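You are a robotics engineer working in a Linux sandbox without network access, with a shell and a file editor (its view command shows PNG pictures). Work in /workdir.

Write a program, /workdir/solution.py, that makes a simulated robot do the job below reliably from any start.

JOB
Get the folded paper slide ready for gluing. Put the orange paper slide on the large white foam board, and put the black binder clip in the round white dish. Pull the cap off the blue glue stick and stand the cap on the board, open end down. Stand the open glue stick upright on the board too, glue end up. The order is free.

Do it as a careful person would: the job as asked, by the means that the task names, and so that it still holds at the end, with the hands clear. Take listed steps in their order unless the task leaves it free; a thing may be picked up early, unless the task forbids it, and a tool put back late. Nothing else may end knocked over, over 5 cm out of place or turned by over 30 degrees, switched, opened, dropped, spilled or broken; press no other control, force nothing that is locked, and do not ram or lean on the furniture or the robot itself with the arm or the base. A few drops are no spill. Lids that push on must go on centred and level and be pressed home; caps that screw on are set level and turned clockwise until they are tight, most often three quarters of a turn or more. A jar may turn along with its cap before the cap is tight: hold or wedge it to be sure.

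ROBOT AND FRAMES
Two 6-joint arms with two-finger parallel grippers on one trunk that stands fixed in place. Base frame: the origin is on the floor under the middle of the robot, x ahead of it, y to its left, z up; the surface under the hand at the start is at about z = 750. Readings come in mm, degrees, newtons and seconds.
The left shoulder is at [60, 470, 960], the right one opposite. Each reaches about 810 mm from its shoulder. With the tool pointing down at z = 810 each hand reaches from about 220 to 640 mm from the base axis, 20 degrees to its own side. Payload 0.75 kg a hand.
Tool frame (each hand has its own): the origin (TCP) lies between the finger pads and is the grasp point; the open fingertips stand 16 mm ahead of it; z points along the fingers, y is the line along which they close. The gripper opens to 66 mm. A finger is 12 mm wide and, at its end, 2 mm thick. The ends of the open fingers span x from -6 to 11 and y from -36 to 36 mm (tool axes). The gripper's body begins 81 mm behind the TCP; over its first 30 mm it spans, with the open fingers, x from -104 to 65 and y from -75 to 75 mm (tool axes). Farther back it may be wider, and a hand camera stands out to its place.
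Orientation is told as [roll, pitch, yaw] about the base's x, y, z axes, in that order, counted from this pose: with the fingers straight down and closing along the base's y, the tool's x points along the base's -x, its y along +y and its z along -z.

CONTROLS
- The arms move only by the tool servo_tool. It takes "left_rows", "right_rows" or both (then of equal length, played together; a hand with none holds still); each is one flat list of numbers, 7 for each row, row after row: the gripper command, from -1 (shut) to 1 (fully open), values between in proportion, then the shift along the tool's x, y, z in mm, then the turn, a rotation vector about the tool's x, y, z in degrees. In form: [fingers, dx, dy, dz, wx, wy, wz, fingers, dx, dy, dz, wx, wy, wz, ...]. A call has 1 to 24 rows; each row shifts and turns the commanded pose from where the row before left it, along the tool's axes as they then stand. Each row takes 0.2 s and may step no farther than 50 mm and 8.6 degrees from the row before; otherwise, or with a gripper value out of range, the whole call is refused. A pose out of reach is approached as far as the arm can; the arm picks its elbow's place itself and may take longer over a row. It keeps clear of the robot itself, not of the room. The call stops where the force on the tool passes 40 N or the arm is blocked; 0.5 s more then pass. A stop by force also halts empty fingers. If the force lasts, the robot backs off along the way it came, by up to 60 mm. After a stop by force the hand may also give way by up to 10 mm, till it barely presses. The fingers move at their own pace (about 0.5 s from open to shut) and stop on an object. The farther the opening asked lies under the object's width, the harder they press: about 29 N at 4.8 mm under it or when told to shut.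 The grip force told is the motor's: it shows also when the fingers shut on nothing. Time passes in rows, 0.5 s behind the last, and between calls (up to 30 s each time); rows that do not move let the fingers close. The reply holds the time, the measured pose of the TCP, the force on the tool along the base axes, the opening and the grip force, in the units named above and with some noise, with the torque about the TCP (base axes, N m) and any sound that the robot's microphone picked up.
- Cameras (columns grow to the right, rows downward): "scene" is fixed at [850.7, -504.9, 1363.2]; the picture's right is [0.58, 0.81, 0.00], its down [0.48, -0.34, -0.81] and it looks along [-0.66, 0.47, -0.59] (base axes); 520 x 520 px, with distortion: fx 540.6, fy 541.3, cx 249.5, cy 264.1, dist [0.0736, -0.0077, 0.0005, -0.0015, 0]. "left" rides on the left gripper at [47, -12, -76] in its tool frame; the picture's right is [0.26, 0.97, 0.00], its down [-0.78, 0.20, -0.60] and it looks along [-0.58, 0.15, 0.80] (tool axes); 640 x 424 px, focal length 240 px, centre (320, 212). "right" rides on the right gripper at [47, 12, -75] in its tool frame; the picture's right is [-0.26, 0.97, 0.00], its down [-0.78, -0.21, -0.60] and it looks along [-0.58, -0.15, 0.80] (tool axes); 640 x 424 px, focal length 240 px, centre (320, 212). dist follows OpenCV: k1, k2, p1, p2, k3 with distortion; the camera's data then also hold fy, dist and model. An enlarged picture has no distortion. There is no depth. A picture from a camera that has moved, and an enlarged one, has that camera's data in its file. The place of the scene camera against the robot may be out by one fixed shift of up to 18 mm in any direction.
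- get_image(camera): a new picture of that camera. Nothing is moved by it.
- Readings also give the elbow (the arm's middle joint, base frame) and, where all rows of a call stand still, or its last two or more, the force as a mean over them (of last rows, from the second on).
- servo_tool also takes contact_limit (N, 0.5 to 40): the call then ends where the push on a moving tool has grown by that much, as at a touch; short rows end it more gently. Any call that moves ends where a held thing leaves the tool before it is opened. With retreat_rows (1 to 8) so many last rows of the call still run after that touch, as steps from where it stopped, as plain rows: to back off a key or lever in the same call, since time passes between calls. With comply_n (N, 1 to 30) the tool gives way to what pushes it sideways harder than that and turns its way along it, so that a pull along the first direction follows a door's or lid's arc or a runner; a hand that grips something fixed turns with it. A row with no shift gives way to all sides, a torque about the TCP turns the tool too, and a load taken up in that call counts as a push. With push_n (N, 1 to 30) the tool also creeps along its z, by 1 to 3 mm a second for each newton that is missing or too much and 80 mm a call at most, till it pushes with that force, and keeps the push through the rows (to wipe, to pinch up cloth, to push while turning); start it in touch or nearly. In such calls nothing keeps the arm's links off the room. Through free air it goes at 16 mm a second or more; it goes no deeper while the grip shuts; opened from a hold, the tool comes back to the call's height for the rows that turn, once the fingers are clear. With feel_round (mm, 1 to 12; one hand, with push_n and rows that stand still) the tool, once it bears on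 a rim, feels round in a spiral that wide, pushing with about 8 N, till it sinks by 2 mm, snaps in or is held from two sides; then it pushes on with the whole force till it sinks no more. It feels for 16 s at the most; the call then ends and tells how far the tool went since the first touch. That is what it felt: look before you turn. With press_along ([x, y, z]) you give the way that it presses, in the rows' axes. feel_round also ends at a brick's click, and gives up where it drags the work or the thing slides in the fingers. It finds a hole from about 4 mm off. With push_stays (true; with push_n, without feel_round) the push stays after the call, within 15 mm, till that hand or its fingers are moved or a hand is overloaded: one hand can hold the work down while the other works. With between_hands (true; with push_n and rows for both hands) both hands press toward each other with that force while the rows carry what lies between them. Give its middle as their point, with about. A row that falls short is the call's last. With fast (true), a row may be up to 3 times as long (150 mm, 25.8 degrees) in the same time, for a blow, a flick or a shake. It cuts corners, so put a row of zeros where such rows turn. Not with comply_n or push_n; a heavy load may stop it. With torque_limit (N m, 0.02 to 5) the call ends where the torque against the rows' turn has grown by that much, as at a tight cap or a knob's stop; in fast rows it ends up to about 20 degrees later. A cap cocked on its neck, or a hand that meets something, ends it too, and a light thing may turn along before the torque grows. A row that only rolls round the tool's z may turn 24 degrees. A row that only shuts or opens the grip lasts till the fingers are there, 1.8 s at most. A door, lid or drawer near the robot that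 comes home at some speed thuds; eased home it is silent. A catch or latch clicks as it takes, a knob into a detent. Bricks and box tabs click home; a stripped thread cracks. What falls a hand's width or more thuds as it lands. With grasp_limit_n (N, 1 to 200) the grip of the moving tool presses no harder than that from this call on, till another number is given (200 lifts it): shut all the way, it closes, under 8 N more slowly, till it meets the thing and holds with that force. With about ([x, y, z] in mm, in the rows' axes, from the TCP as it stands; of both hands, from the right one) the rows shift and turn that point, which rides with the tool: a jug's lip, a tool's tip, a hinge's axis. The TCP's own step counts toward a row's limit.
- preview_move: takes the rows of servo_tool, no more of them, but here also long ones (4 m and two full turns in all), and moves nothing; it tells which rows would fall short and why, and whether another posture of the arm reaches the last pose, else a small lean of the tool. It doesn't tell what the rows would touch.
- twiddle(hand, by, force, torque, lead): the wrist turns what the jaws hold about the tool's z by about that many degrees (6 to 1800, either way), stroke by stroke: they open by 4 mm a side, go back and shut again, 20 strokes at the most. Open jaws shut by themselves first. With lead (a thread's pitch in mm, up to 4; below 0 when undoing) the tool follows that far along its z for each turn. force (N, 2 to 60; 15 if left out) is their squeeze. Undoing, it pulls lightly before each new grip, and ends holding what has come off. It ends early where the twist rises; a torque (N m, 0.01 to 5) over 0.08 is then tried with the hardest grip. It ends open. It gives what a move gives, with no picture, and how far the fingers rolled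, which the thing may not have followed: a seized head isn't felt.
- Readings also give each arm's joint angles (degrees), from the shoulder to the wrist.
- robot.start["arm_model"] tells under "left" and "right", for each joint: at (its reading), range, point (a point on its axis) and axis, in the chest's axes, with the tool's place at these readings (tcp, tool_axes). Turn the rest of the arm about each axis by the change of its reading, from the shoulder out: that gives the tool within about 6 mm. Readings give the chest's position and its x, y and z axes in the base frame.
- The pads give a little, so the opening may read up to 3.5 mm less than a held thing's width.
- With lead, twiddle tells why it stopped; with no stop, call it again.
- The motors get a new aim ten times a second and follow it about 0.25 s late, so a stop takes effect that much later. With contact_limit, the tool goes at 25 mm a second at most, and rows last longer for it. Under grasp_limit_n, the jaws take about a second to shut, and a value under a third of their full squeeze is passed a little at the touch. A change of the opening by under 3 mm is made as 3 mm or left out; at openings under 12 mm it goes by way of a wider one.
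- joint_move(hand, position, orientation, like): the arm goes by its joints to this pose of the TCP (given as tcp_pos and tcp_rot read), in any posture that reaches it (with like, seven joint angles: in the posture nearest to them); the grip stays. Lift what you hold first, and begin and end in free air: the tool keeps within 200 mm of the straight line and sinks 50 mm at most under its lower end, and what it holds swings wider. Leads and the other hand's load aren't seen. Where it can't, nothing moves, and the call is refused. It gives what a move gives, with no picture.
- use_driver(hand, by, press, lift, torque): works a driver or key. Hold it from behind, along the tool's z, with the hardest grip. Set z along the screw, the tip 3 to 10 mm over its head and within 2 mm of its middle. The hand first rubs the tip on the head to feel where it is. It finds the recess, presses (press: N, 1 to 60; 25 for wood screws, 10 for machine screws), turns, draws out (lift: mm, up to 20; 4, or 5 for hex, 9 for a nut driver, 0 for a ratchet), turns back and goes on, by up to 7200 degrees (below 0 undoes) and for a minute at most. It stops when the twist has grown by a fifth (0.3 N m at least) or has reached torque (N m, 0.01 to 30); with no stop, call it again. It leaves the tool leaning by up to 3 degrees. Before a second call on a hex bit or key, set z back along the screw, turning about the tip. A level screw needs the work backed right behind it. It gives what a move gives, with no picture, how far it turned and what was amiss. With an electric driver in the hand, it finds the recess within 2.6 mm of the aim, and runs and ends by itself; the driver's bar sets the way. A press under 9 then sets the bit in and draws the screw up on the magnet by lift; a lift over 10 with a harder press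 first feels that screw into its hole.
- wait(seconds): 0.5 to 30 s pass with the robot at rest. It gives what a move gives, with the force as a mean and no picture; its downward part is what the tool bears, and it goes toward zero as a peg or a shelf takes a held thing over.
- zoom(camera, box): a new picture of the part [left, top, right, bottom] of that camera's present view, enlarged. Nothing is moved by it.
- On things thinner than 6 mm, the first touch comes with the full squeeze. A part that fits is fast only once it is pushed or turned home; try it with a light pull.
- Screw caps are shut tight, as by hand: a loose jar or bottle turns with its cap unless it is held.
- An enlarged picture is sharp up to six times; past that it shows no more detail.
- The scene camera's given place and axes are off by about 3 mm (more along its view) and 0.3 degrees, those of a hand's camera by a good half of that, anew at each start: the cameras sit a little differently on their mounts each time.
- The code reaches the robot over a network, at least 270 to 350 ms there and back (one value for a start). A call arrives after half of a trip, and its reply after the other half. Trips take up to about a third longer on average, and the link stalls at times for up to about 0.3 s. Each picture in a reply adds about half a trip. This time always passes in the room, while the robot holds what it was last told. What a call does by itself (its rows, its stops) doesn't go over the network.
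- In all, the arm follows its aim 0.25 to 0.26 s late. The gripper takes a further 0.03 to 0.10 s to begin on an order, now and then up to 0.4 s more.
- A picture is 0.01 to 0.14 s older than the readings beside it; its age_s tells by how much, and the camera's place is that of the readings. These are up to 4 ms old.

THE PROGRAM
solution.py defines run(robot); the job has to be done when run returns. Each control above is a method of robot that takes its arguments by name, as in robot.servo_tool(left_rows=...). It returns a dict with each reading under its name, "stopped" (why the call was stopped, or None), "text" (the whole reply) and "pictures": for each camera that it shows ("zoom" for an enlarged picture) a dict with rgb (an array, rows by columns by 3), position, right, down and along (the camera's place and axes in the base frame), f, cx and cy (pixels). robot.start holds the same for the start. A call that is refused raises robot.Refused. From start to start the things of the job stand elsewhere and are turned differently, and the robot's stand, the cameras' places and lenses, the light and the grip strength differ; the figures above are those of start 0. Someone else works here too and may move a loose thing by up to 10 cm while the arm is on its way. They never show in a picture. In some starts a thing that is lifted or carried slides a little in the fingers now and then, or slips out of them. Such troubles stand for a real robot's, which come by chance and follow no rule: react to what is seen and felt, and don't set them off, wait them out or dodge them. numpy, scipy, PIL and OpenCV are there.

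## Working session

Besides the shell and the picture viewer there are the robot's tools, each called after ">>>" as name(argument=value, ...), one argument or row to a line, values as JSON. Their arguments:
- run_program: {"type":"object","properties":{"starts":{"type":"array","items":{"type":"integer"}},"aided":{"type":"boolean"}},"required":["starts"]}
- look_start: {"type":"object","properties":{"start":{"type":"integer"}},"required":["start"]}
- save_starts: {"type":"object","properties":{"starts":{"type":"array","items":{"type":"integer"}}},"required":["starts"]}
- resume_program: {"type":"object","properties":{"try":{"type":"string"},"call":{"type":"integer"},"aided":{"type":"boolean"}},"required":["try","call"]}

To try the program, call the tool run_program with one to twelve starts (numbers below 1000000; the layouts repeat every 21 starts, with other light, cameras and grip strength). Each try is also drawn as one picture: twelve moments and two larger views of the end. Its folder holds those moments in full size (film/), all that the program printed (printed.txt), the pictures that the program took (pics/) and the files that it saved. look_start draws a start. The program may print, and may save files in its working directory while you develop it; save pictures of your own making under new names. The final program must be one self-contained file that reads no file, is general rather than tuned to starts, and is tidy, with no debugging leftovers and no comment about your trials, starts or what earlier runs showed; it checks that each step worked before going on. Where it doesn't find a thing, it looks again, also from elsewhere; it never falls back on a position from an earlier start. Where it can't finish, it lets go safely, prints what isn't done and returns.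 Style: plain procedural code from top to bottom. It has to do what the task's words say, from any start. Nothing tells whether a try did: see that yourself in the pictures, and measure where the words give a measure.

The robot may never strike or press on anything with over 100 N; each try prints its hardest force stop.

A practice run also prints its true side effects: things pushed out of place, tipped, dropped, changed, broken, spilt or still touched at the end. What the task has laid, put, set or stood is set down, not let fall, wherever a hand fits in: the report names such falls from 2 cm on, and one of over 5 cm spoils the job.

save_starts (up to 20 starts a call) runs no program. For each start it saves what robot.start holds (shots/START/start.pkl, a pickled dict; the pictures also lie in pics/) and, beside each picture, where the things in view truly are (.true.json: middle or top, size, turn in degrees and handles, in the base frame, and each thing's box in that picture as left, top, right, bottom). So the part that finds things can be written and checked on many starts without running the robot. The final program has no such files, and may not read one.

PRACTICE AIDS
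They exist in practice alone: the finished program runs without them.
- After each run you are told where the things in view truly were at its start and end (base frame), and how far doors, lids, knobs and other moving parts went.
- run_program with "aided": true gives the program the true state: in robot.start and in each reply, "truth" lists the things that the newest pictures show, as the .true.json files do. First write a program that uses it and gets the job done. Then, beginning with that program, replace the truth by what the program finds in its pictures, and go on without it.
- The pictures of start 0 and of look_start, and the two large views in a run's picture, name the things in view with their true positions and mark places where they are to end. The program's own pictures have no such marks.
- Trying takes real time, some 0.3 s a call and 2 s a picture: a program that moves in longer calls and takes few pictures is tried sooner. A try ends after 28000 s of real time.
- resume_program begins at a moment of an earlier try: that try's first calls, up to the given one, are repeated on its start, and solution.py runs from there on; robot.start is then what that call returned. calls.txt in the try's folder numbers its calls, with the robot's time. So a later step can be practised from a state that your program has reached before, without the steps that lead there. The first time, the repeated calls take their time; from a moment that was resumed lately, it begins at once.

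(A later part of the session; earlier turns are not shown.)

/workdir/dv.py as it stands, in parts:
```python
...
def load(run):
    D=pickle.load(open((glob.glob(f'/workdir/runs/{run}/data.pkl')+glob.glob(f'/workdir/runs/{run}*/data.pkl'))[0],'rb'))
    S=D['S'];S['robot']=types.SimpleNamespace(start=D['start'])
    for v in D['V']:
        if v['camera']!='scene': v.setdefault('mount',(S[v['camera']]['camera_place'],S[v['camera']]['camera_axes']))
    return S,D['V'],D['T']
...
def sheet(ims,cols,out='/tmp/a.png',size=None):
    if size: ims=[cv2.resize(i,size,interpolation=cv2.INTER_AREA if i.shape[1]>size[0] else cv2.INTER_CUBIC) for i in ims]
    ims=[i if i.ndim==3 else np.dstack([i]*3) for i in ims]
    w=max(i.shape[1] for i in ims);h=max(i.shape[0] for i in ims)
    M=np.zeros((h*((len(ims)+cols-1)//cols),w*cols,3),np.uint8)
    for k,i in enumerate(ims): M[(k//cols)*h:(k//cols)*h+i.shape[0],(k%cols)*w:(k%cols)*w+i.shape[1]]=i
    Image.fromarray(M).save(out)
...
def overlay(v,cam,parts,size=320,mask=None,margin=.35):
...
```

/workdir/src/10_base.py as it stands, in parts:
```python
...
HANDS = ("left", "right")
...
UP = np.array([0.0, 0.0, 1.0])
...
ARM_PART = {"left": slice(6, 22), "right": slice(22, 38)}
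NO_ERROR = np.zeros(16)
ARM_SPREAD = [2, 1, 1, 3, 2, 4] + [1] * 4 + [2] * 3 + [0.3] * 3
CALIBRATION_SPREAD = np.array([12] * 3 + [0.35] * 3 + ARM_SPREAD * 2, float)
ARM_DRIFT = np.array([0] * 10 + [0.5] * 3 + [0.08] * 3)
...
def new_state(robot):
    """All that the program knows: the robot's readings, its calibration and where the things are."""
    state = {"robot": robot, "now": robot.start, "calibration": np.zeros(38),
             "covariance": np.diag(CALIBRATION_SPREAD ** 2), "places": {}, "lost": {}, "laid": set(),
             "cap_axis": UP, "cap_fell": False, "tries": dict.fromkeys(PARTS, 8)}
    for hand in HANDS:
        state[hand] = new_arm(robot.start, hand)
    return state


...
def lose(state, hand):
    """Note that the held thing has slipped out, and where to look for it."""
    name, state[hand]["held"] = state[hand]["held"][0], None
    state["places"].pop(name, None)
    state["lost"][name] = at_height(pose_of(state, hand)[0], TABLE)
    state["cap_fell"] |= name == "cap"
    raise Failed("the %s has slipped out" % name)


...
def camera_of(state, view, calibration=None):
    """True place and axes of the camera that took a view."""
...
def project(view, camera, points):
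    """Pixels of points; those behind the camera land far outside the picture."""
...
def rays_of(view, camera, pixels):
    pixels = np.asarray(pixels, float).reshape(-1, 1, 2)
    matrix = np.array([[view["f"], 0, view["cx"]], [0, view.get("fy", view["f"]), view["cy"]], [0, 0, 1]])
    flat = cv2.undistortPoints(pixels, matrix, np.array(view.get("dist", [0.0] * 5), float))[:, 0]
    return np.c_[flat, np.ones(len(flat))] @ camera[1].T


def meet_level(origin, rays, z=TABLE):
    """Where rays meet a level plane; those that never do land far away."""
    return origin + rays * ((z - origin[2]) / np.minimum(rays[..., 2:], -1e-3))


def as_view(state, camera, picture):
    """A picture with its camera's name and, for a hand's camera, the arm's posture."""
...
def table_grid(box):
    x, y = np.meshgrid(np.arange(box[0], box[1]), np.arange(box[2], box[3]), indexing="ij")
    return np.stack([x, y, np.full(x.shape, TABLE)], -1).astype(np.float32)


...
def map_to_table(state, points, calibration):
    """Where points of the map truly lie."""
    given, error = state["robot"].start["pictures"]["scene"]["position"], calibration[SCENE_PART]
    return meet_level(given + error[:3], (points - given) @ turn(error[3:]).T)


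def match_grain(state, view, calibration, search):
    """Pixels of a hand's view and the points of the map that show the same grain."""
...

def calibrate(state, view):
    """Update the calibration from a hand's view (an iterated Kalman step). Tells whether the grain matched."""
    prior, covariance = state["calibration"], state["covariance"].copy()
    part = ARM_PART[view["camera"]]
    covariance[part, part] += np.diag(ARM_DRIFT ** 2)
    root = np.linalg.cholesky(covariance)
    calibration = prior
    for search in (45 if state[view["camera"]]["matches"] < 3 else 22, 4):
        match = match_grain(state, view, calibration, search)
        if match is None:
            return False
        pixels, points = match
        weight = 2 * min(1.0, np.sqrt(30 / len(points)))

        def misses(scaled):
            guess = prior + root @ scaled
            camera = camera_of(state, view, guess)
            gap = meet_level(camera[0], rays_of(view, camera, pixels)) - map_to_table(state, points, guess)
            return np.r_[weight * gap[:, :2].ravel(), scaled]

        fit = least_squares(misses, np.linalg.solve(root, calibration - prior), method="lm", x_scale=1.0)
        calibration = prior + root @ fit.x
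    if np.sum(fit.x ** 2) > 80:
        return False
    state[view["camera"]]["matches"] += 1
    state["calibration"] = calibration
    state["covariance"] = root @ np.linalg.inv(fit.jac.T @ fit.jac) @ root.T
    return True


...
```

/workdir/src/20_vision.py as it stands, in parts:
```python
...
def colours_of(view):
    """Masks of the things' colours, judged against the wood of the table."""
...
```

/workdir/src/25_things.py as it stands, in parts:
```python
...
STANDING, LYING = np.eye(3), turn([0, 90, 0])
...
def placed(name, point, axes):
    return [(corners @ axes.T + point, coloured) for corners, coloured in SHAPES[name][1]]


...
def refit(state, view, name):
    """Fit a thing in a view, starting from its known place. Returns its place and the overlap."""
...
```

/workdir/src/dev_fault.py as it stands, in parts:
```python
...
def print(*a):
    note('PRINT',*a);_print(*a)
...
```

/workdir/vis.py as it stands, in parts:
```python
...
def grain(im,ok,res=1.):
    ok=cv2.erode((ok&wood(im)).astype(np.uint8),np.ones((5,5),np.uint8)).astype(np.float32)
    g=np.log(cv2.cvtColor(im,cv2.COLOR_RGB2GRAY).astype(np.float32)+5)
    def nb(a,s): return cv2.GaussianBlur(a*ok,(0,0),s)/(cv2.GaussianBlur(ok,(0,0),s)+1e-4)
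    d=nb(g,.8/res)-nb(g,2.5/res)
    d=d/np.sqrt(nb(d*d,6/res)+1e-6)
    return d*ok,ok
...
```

View /tmp/a.png

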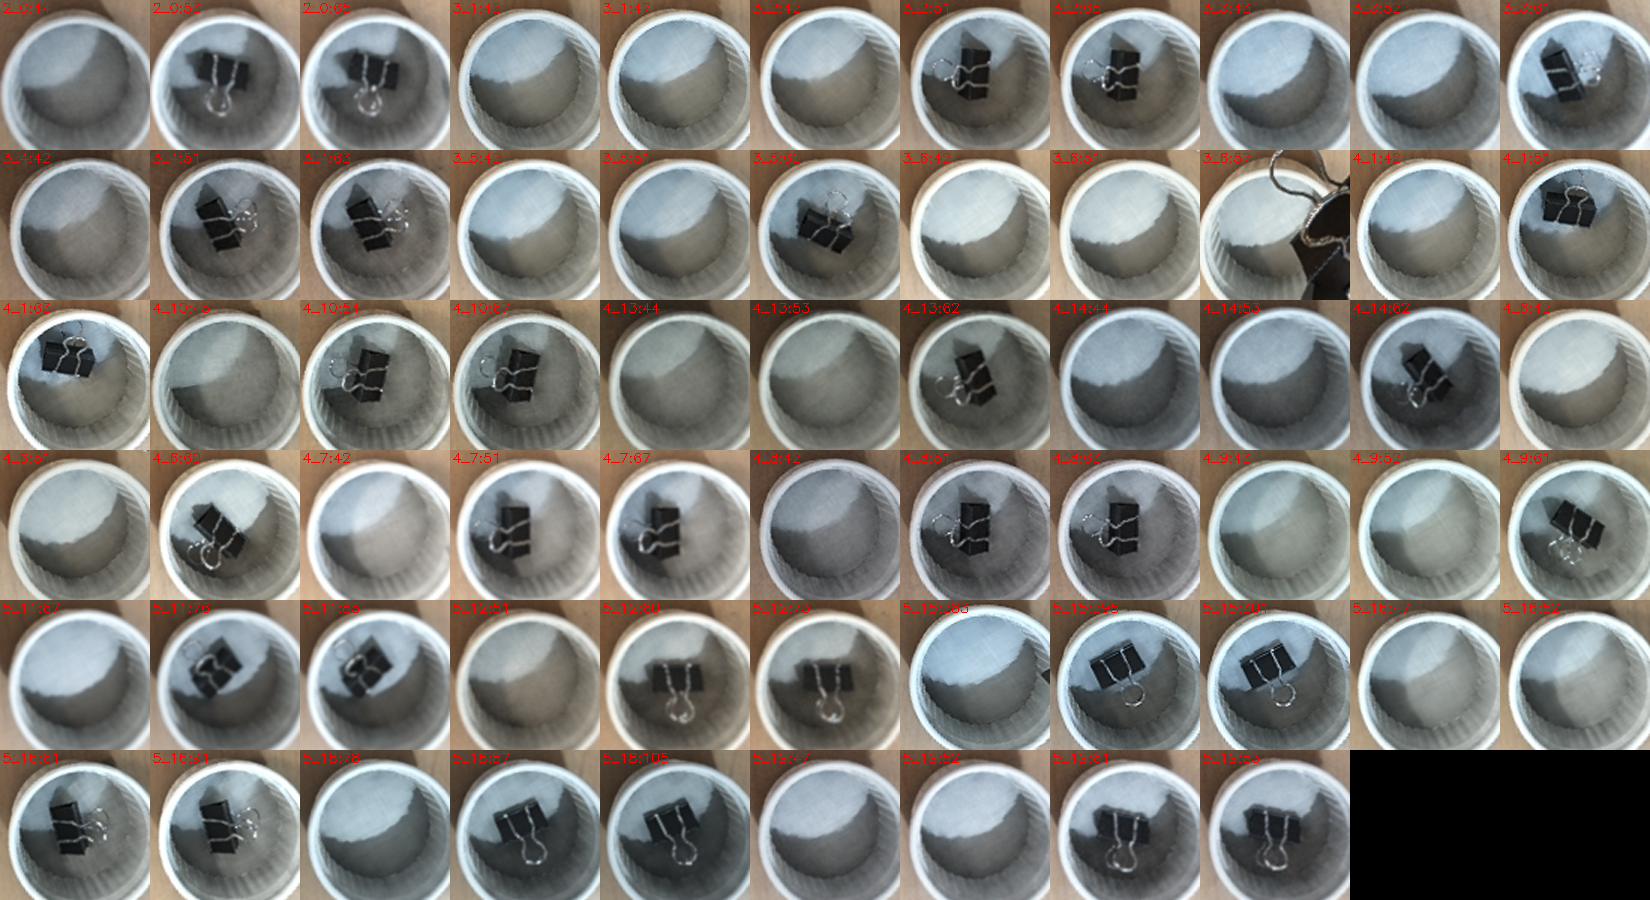

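```bash
cd /workdir && cat > /tmp/t6.py <<'EOF'
exec(open('dv.py').read())
note=lambda *a:None
DISH,_=pickle.load(open('/tmp/sets.pkl','rb'))
for r,i,full,S,v,pl in DISH:
    S=dict(S,calibration=v['cal']);cam=camera_of(S,v)
    g=table_grid((-40,41,-40,41));rad=np.hypot(g[...,0],g[...,1]);g=g+np.float32([pl[0],pl[1],14])
    px=project(v,cam,g).astype(np.float32)
    L=cv2.remap(colours_of(v)['light'],px[...,0],px[...,1],cv2.INTER_LINEAR)
    th=cv2.morphologyEx(L,cv2.MORPH_TOPHAT,np.ones((7,7),np.uint8))
    m=rad<28
    print(r,i,full,[(th[m]>t).sum().item() for t in(.1,.15,.2,.25,.3)],np.round(np.sort(th[m])[-25],2))
EOF
python3 /tmp/t6.py | sort -k9,9 -n | awk '{printf "%s%s",$0,(NR%2?"   |  ":"\n")}'
```

```text
012_start0 44 False [0, 0, 0, 0, 0] 0.03   |  013_start1 42 False [5, 0, 0, 0, 0] 0.04
013_start1 47 False [0, 0, 0, 0, 0] 0.04   |  013_start2 42 False [0, 0, 0, 0, 0] 0.04
013_start5 51 True [0, 0, 0, 0, 0] 0.04   |  013_start6 51 True [4, 0, 0, 0, 0] 0.04
014_start10 45 False [0, 0, 0, 0, 0] 0.04   |  014_start13 44 False [0, 0, 0, 0, 0] 0.04
014_start13 53 True [0, 0, 0, 0, 0] 0.04   |  014_start6 42 False [1, 0, 0, 0, 0] 0.04
014_start7 42 False [0, 0, 0, 0, 0] 0.04   |  014_start9 43 False [0, 0, 0, 0, 0] 0.04
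014_start9 52 True [0, 0, 0, 0, 0] 0.04   |  015_start11 67 False [0, 0, 0, 0, 0] 0.04
015_start16 47 False [0, 0, 0, 0, 0] 0.04   |  015_start16 52 False [0, 0, 0, 0, 0] 0.04
015_start19 47 False [0, 0, 0, 0, 0] 0.04   |  013_start3 43 False [4, 0, 0, 0, 0] 0.05
013_start3 52 True [6, 1, 0, 0, 0] 0.05   |  013_start5 42 False [3, 0, 0, 0, 0] 0.05
014_start1 42 False [6, 0, 0, 0, 0] 0.05   |  014_start6 51 True [12, 5, 0, 0, 0] 0.05
014_start8 42 False [1, 0, 0, 0, 0] 0.05   |  015_start12 51 False [5, 0, 0, 0, 0] 0.05
015_start15 283 False [5, 1, 0, 0, 0] 0.05   |  015_start18 78 False [7, 5, 1, 0, 0] 0.05
015_start19 52 False [7, 1, 0, 0, 0] 0.05   |  013_start4 42 False [1, 0, 0, 0, 0] 0.06
014_start14 53 True [0, 0, 0, 0, 0] 0.06   |  013_start6 42 False [18, 8, 5, 2, 0] 0.08
014_start14 44 False [15, 5, 3, 0, 0] 0.08   |  015_start11 85 True [514, 432, 355, 302, 234] 0.59
015_start11 76 True [507, 436, 372, 296, 227] 0.65   |  015_start12 73 True [368, 313, 260, 217, 186] 0.76
015_start12 60 True [385, 325, 281, 240, 211] 0.77   |  012_start0 65 True [451, 368, 302, 239, 199] 0.81
013_start6 57 True [132, 98, 82, 76, 69] 0.81   |  013_start5 60 True [375, 287, 245, 194, 165] 0.83
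015_start16 91 True [327, 242, 194, 151, 135] 0.84   |  014_start1 51 True [424, 337, 238, 195, 156] 0.85
015_start18 87 True [425, 363, 325, 290, 262] 0.86   |  013_start4 51 True [413, 265, 196, 164, 142] 0.87
014_start6 60 True [418, 363, 303, 263, 224] 0.88   |  014_start9 61 True [349, 269, 218, 164, 139] 0.88
015_start16 61 True [331, 247, 191, 167, 146] 0.88   |  015_start19 83 True [449, 367, 300, 253, 220] 0.89
015_start15 295 True [466, 379, 324, 277, 234] 0.91   |  015_start19 61 True [417, 345, 293, 251, 221] 0.91
013_start4 63 True [408, 274, 216, 175, 151] 0.92   |  014_start10 54 True [366, 309, 258, 224, 193] 0.92
014_start14 62 True [483, 401, 332, 289, 243] 0.92   |  012_start0 53 True [447, 374, 305, 257, 219] 0.93
013_start3 61 True [334, 228, 177, 146, 123] 0.93   |  014_start1 63 True [380, 315, 269, 202, 165] 0.96
014_start7 67 True [403, 344, 291, 254, 234] 0.96   |  015_start15 301 True [457, 392, 333, 292, 238] 0.96
014_start7 51 True [396, 358, 302, 259, 231] 0.98   |  014_start13 62 True [448, 375, 324, 273, 241] 0.99
013_start2 51 True [395, 333, 279, 229, 196] 1.0   |  014_start10 67 True [400, 319, 263, 221, 197] 1.0
014_start8 51 True [473, 335, 273, 228, 198] 1.0   |  015_start18 105 True [433, 383, 334, 297, 271] 1.03
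013_start2 68 True [400, 314, 255, 216, 185] 1.04   |  014_start8 63 True [423, 331, 283, 255, 224] 1.15
```

```bash
cd /workdir && cat > /tmp/t7.py <<'EOF'
exec(open('dv.py').read())
note=lambda *a:None
_,RV=pickle.load(open('/tmp/sets.pkl','rb'))
def blue2(view,share=.5,k=7):
    rgb=cv2.GaussianBlur(view['rgb'].astype(np.float32),(0,0),.6)
    c=colours_of(view);w=c['warmth']
    bl=(rgb[...,2]+8)*(1-np.exp(w+0.45))
    core=w<-0.72
    peak=cv2.dilate(bl*core,np.ones((k,k),np.uint8))
    return core|((bl>share*peak)&(peak>0)&(w<-0.55))
res={}
for r,i,name,S,v,p,yaw,up,ov,kind in RV:
    if up<.9 or ov<.6 or r in('015_start15','015_start11','015_start12','015_start18'): continue
    S=dict(S,calibration=v['cal'],places=dict(v['places']));S['places'][name]=(p,STANDING)
    v.pop('colours',None)
    pl0,o0=refit(S,v,name)
    v['colours']['blue']=blue2(v)
    pl1,o1=refit(S,v,name);v.pop('colours')
    res.setdefault((name,kind[:6] if kind[0]=='(' else kind),[]).append((o0,o1,np.linalg.norm(pl1[0]-pl0[0])))
for k,x in res.items():
    x=np.array(x);print(k,len(x),'old',x[:,0].min().round(2),x[:,0].mean().round(2),'new',x[:,1].min().round(2),x[:,1].mean().round(2),'shift',x[:,2].max().round(1))
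EOF
python3 /tmp/t7.py
```

```text
('shut stick', "('shut") 39 old 0.73 0.84 new 0.74 0.85 shift 0.7
('shut stick', 'left 110.00') 30 old 0.78 0.9 new 0.79 0.9 shift 0.1
('shut stick', 'left 45.00') 30 old 0.81 0.9 new 0.8 0.9 shift 0.2
('shut stick', 'right 110.00') 22 old 0.78 0.89 new 0.79 0.89 shift 0.2
('shut stick', 'right 45.00') 22 old 0.7 0.9 new 0.7 0.9 shift 0.2
('open stick', "('shut") 35 old 0.72 0.8 new 0.73 0.81 shift 0.2
('cap', "('cap'") 33 old 0.79 0.88 new 0.8 0.88 shift 0.1
('open stick', "('open") 2 old 0.64 0.67 new 0.7 0.72 shift 0.1
('open stick', 'left 110.00') 1 old 0.74 0.74 new 0.77 0.77 shift 0.1
('open stick', 'left 45.00') 1 old 0.83 0.83 new 0.85 0.85 shift 0.1
```

```bash
cd /workdir && cat > /tmp/t8.py <<'EOF'
exec(open('/tmp/t7.py').read().split('res={}')[0])
L=[x for x in RV if x[7]>.9 and x[0] not in('015_start15','015_start11','015_start12','015_start18') and x[8]>.6]
L.sort(key=lambda x:x[8]);ims=[]
for r,i,name,S,v,p,yaw,up,ov,kind in L[:7]+[x for x in L if x[2]=='cap'][:3]:
    S=dict(S,calibration=v['cal'],places=dict(v['places']));S['places'][name]=(p,STANDING)
    ims.append(overlay(v,camera_of(S,v),placed(name,p,STANDING),size=330,margin=.2,mask=blue2(v)));print(r,i,ov,kind)
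sheet(ims,5)
EOF
python3 /tmp/t8.py
```

```text
015_start16 29 0.64 ('open stick',)
013_start3 16 0.69 right 45.00
015_start16 31 0.7 ('open stick',)
012_start0 4 0.72 ('shut stick', 'open stick')
012_start0 26 0.72 ('shut stick', 'open stick')
014_start8 55 0.73 ('shut stick', 'open stick')
015_start16 32 0.74 left 110.00
013_start2 28 0.79 ('cap',)
013_start2 174 0.81 ('cap',)
015_start16 28 0.82 ('cap',)
```

View /tmp/a.png

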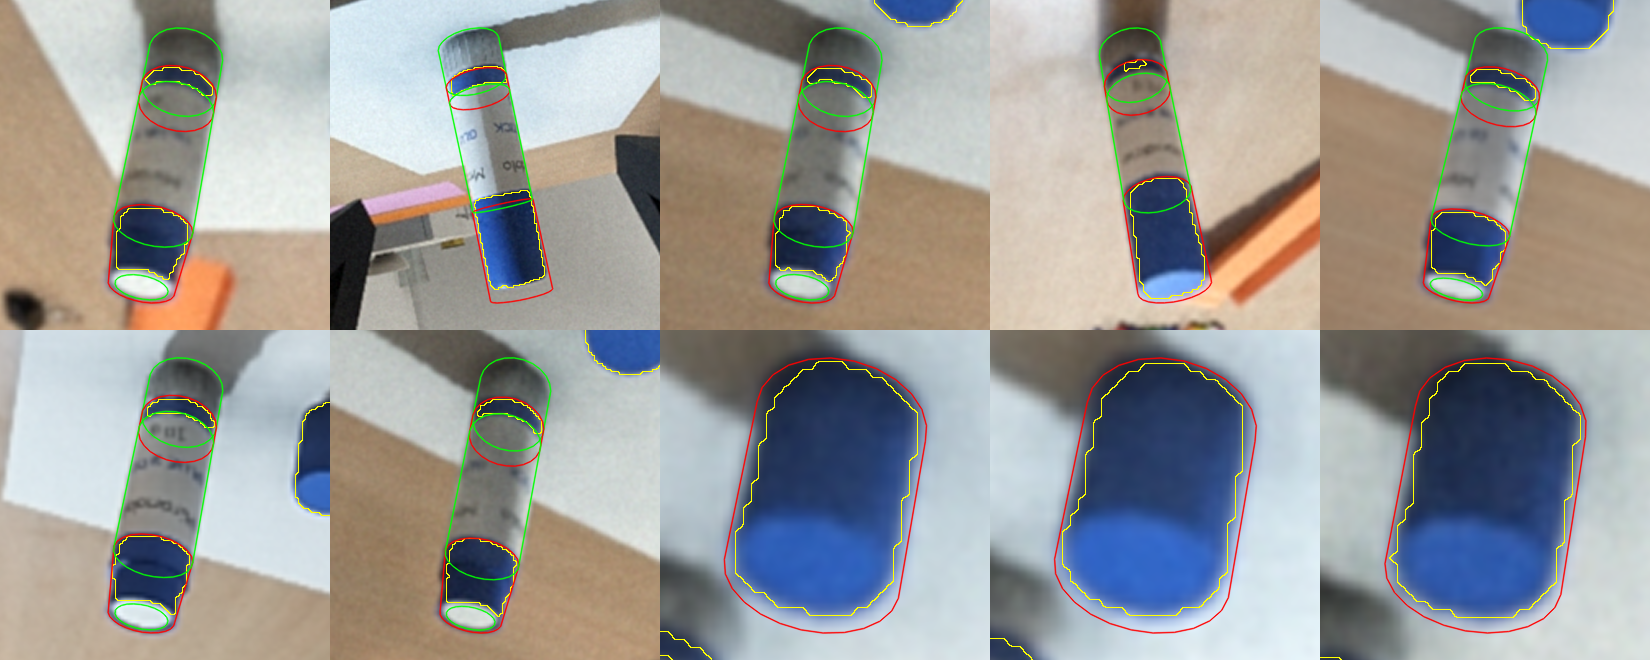

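```bash
cd /workdir && cat > /tmp/t9.py <<'EOF'
exec(open('dv.py').read())
import os
A=[];keep=[]
for run in sorted(glob.glob('runs/01[2345]_*')):
    r=os.path.basename(run)
    if not os.path.exists(run+'/data.pkl'): continue
    S,V,T=load(r);c=S['calibration']
    um={h:sum(1 for v in V if v['camera']==h and v.get('matched') is False) for h in HANDS}
    print(r,c[6:12].round(1),c[22:28].round(1),c[:6].round(1),um,[S[h]['matches'] for h in HANDS]);A+= [c[6:22],c[22:]]
    keep.append((r,S['robot'].start,S['map'],V[:5],c,{h:S[h]['camera_shift'] for h in HANDS}))
print(np.sqrt(np.mean(np.square(A),0)))
pickle.dump(keep,open('/tmp/calset.pkl','wb'))
EOF
python3 /tmp/t9.py
```

```text
012_start0 [ 0.1  0.  -0.3  0.3 -0.9 -5.6] [-1.5  0.1 -0.4  3.5 -0.1 -2.2] [ 3.9  5.6 -3.9  0.1 -0.2 -0.2] {'left': 0, 'right': 2} [27, 12]
013_start1 [-0.7  0.3  0.1  0.5 -0.7  1.2] [ 0.2  0.4 -0.2  0.1 -2.8 -3.5] [10.1 -4.9 -7.6  0.  -0.1  0.7] {'left': 0, 'right': 2} [23, 23]
013_start2 [-1.  -0.6  0.6  1.7 -0.8  3.7] [-0.3 -0.5 -0.3  1.7 -0.8  2.1] [-0.1 10.8 -3.7 -0.   0.1  0.4] {'left': 0, 'right': 1} [51, 87]
013_start3 [-0.9  0.1  0.2  1.4  1.5  2. ] [ 0.4  0.1  0.8  0.1 -0.8 -1.5] [-7.6 -7.8 -8.  -0.1 -0.   0.8] {'left': 6, 'right': 2} [57, 77]
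013_start4 [-0.3  0.1  0.1 -0.7  2.1 -1.1] [ 2.6  0.2 -0.5 -5.9 -1.4 -3. ] [ 0.8 14.9 -6.2 -0.   0.2  0.6] {'left': 0, 'right': 2} [25, 11]
013_start5 [ 2.   0.3 -0.5 -4.  -2.7  4. ] [ 0.1  0.3 -0.5 -1.9  0.1 -1.7] [ -2.4 -12.7  -5.5  -0.1  -0.1  -0.8] {'left': 0, 'right': 1} [29, 13]
013_start6 [-1.6 -0.5  0.8  2.4 -0.6  1.5] [-0.  -0.1 -0.6  2.  -2.7 -0.7] [ 3.1  9.3 -4.7  0.2 -0.3  0.7] {'left': 0, 'right': 2} [69, 53]
014_start1 [-0.7  0.2  0.2  0.5 -0.8  1.2] [ 0.2  0.3 -0.2  0.1 -2.8 -3.5] [ 9.8 -4.5 -7.8  0.  -0.1  0.7] {'left': 0, 'right': 2} [23, 13]
014_start10 [-1.   0.2 -0.2  2.3  1.5 -1. ] [ 1.7  0.2 -0.  -4.2 -0.5  0.7] [ 1.9 -7.2 -4.   0.1 -0.3  0.4] {'left': 5, 'right': 2} [19, 15]
014_start13 [-0.4 -0.2  0.2  1.7  1.1  2. ] [-0.5  0.2 -0.4  0.8  3.2  2.7] [-7.5 -3.8  0.2  0.  -0.1 -0.4] {'left': 0, 'right': 2} [28, 13]
014_start14 [ 0.3  0.1 -0.3 -1.   1.2  0.2] [-0.6 -0.2  0.3  1.9  0.2 -0.9] [ 2.4 -2.3 -3.1  0.3 -0.1 -0.2] {'left': 0, 'right': 2} [29, 12]
014_start6 [-1.5 -0.5  0.8  2.4 -0.6  1.5] [-0.  -0.1 -0.   2.  -2.9 -0.7] [ 4.1  8.8 -4.1  0.2 -0.3  0.6] {'left': 0, 'right': 1} [59, 61]
014_start7 [ 0.8 -0.  -0.  -1.9 -1.6  0.9] [-2.5 -0.7  0.7  6.6 -0.4  2.6] [-7.4 -1.7 -7.4  0.2 -0.3 -0.5] {'left': 0, 'right': 1} [70, 68]
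014_start8 [ 1.5  0.3 -0.5 -4.7  1.5 -0.3] [-0.6  0.2 -0.7  2.1  1.3 -0.7] [-5.4 -5.3 -6.4 -0.  -0.1 -0.1] {'left': 0, 'right': 2} [23, 13]
014_start9 [ 1.2  0.6 -0.9 -3.4  1.3  1.4] [ 0.3  0.5 -0.3 -0.8  0.9 -0.3] [-0.6 -6.1 -5.3 -0.3  0.1 -0. ] {'left': 6, 'right': 2} [21, 13]
015_start11 [-0.4 -0.1  0.4 -0.9  2.  -3.6] [ 0.2  0.1  0.2  1.2 -0.4  3.2] [ 6.4 14.1 -5.5  0.2  0.2  0.6] {'left': 0, 'right': 2} [38, 18]
015_start12 [ 0.2 -0.1 -0.  -0.2 -0.4 -2.3] [-0.3 -0.2 -0.1  0.4  0.1  1.6] [ 8.  -6.8 -6.6  0.3  0.  -0.2] {'left': 2, 'right': 2} [29, 19]
015_start15 [ 0.5  0.5 -1.1  0.5 -3.3 -1.9] [ 1.9  1.  -1.  -9.   1.5  0. ] [ 2.5 -1.1 -7.1  0.  -0.1 -0.6] {'left': 0, 'right': 186} [76, 7]
015_start16 [-0.6 -0.4  0.2  0.2 -0.2  3.4] [-0.2  0.3 -0.8  1.7 -1.2 -5.7] [10.2 -0.7 -1.3  0.2  0.4  0.4] {'left': 0, 'right': 2} [43, 19]
015_start18 [-0.   0.3 -0.5  1.1 -0.9 -1. ] [ 0.4  0.2 -0.3 -2.1 -0.1  3. ] [ 9.7 -6.1 -3.4 -0.1 -0.1 -0.4] {'left': 2, 'right': 2} [56, 14]
015_start19 [-0.8 -0.4  0.2  1.8 -1.  -0.6] [-1.4 -0.7  0.3  4.7 -1.7 -2.4] [-8.2 -4.2 -6.5  0.3 -0.3 -0.1] {'left': 0, 'right': 2} [56, 58]
[1.03 0.37 0.48 2.8  1.54 2.4  0.15 0.36 0.38 0.29 0.91 0.99 2.03 0.2  0.17 0.05]
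```

```bash
cd /workdir && rm -rf src_v2 && cp -r src src_v2 && python3 - <<'EOF'
def sub(p,pairs):
    s=open(p).read()
    for a,b in pairs:
        if isinstance(a,tuple):
            i=s.index(a[0]);j=s.index(a[1],i);s=s[:i]+b+s[j:]
        else:
            assert s.count(a)==1,(p,a,s.count(a));s=s.replace(a,b)
    open(p,'w').write(s)

sub('src/10_base.py',[
('''"lost": {}, "laid": set(),
             "cap_axis": UP, "cap_fell": False, "tries"''','''"lost": {}, "laid": set(),
             "tries"'''),
('''    state["cap_fell"] |= name == "cap"
''',''),
('ARM_SPREAD = [2, 1, 1, 3, 2, 4]','ARM_SPREAD = [2, 1, 1, 4, 2.5, 4]'),
(('def calibrate(state, view):','    if np.sum(fit.x ** 2) > 80'),'''def first_match(state, view):
    """A rough match of the grain. For an arm that is hardly known yet, several errors of the wrist are tried."""
    if state[view["camera"]]["matches"] >= 3:
        return match_grain(state, view, state["calibration"], 22)
    for wrist in sorted(itertools.product((0, -6, 6), (0, -4, 4), (0, -6, 6)), key=np.linalg.norm):
        guess = state["calibration"].copy()
        guess[ARM_PART[view["camera"]]][3:6] += wrist
        match = match_grain(state, view, guess, 45)
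        if match is not None:
            return match
    return None


def calibrate(state, view):
    """Update the calibration from a hand's view (an iterated Kalman step). Tells whether the grain matched."""
    prior, covariance = state["calibration"], state["covariance"].copy()
    part = ARM_PART[view["camera"]]
    covariance[part, part] += np.diag(ARM_DRIFT ** 2)
    root = np.linalg.cholesky(covariance)
    calibration = prior
    for fine in (False, True):
        match = match_grain(state, view, calibration, 4) if fine else first_match(state, view)
        if match is None:
            return False
        pixels, points = match
        weight = 2 * min(1.0, np.sqrt(30 / len(points)))

        def misses(scaled):
            guess = prior + root @ scaled
            camera = camera_of(state, view, guess)
            gap = meet_level(camera[0], rays_of(view, camera, pixels)) - map_to_table(state, points, guess)
            return np.r_[weight * gap[:, :2].ravel(), scaled]

        fit = least_squares(misses, np.linalg.solve(root, calibration - prior), method="lm", x_scale=1.0)
        calibration = prior + root @ fit.x
'''),
])
EOF
cat > /tmp/t10.py <<'EOF'
exec(open('dv.py').read())
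K=pickle.load(open('/tmp/calset.pkl','rb'));rng=np.random.default_rng(int(sys.argv[1]))
for r,start,mp,V,c,sh in K[int(sys.argv[1])::2]:
    S=new_state(types.SimpleNamespace(start=start));S['map']=mp;out=[]
    for h,pv in zip(HANDS,V):
        S[h]['camera_shift']=sh[h]
        # shift the prior so that the true error looks large
        if r!='015_start15':
            d=rng.normal(size=3)*[1,.6,1];d*=9.5/np.linalg.norm(d)
            S['calibration'][ARM_PART[h]][3:6]=c[ARM_PART[h]][3:6]+d
        t=time.time();res=[calibrate(S,v) for v in (as_view(S,h,start['pictures'][h]),pv)]
        out.append((res,round(time.time()-t,1),(S['calibration']-c)[ARM_PART[h]][:6].round(1)))
    print(r,*out)
EOF
(python3 /tmp/t10.py 0 > /tmp/o0 & python3 /tmp/t10.py 1 > /tmp/o1; wait); cat /tmp/o0 /tmp/o1 | sed 's/array//g'
```

```text
012_start0 ([True, True], 1.2, ([ 0.3, -0.3,  0.1, -0.1,  0.2,  0.3])) ([True, True], 1.1, ([ 0.5, -0.2,  0.1, -0.3,  0.6,  0.5]))
013_start2 ([True, True], 1.5, ([ 0.5,  0.7, -0.8,  0.2,  0.6,  0.1])) ([True, True], 1.7, ([-0.2,  0.3,  0.3,  0.2,  0.1,  0.2]))
013_start4 ([True, True], 1.7, ([ 0.4,  0.2, -0.3,  0. ,  0.2, -0.3])) ([True, True], 3.0, ([-0.3, -1. ,  0.7, -0. , -0.2, -0.1]))
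013_start6 ([True, True], 2.0, ([ 0.3,  0.5, -1. ,  0.1,  0.7, -0.4])) ([True, True], 1.6, ([-0. , -0.2,  0.6, -0. ,  0.1,  0.3]))
014_start10 ([True, False], 3.4, ([-0. , -0.5,  0.1,  0.1,  0.5, -0.5])) ([True, True], 1.8, ([-0. , -0.1, -0.5, -0.3,  0.4,  0.2]))
014_start14 ([True, True], 1.7, ([-0.4, -0.2,  0.3,  0.2, -0.3, -0.2])) ([True, True], 1.6, ([ 0.1,  0.4, -0.7, -0.1,  0.7,  0.1]))
014_start7 ([True, True], 1.7, ([-0.4, -0.1, -0.2, -0. ,  0.2,  0.1])) ([True, True], 1.6, ([ 0.1,  0.1, -0.6,  0.3,  0.4,  0. ]))
014_start9 ([True, False], 3.7, ([-0.8, -0.8,  0.6,  0.2,  0.5, -0.9])) ([True, True], 1.0, ([ 0.2, -0.6,  0.2, -0.1,  0.1,  0.1]))
015_start12 ([True, True], 1.5, ([ 0.2, -0.1,  0. , -0.1,  0.1,  0.3])) ([True, True], 1.8, ([ 0.1, -0. ,  0. ,  0. ,  0.3,  0. ]))
015_start16 ([True, True], 1.8, ([ 0.5,  0. , -0.4,  0.1,  0.5,  0.2])) ([True, True], 1.6, ([-0.3, -0.7,  0.9,  0.1, -0.2, -0.1]))
015_start19 ([True, True], 0.7, ([-0.1,  0.2, -0.5, -0. ,  0.4,  0.1])) ([True, True], 1.7, ([-0. ,  0.4, -0.7, -0. ,  0.6,  0. ]))
013_start1 ([True, True], 0.9, ([ 0.9, -0.1, -0.6, -0.3,  0.5,  0.3])) ([True, True], 1.8, ([ 0.2, -0.5,  0. , -0.3,  0.4,  0.4]))
013_start3 ([True, False], 3.4, ([ 0.7, -0.3, -0.6, -0.4,  1.2,  0.1])) ([True, True], 0.7, ([-0.4, -0.5, -0.8, -0. ,  0.4,  0. ]))
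013_start5 ([True, True], 1.6, ([-0.8, -0.4,  0.2, -0. ,  0.1, -0.1])) ([True, True], 1.5, ([ 0.2, -0.1,  0.1, -0.1,  0.1, -0.2]))
014_start1 ([True, True], 1.6, ([ 0.9, -0.3, -0.4, -0.2,  0.3,  0.2])) ([True, True], 0.9, ([ 0.2, -0.4,  0. , -0.3,  0.5,  0.4]))
014_start13 ([True, False], 3.1, ([-0.7,  0.2, -0. ,  0.1, -0.4, -0.4])) ([True, True], 1.8, ([ 0.2,  0.1, -0.1, -0. ,  0.4,  0.1]))
014_start6 ([True, True], 1.5, ([ 0.5,  0.3, -0.7,  0.1,  0.3, -0.2])) ([True, True], 1.6, ([-0.1, -0.1, -0.1, -0.1,  0.3,  0.3]))
014_start8 ([False, True], 4.6, ([-0.9, -0.1,  0.5, -0.3, -1.2, -0.9])) ([True, True], 1.1, ([-0.4, -0.4,  0.7,  0.1, -0.2, -0.4]))
015_start11 ([True, True], 0.9, ([ 0.8, -0.2, -0.2,  0. ,  0.3,  0.1])) ([True, True], 1.2, ([-0. , -0.6, -0.2, -0.2,  0.4,  0.1]))
015_start15 ([True, True], 0.7, ([-0.5, -0.3,  0.9,  0.2,  0.2,  0. ])) ([True, True], 1.6, ([ 0.4, -1.1,  0.6, -0. ,  0.1,  0.4]))
015_start18 ([True, True], 0.8, ([-0. , -0.3,  0. , -0.2,  0.6,  0.4])) ([True, True], 1.8, ([ 0.2, -0.2, -0.1, -0.1,  0.5, -0.1]))
```

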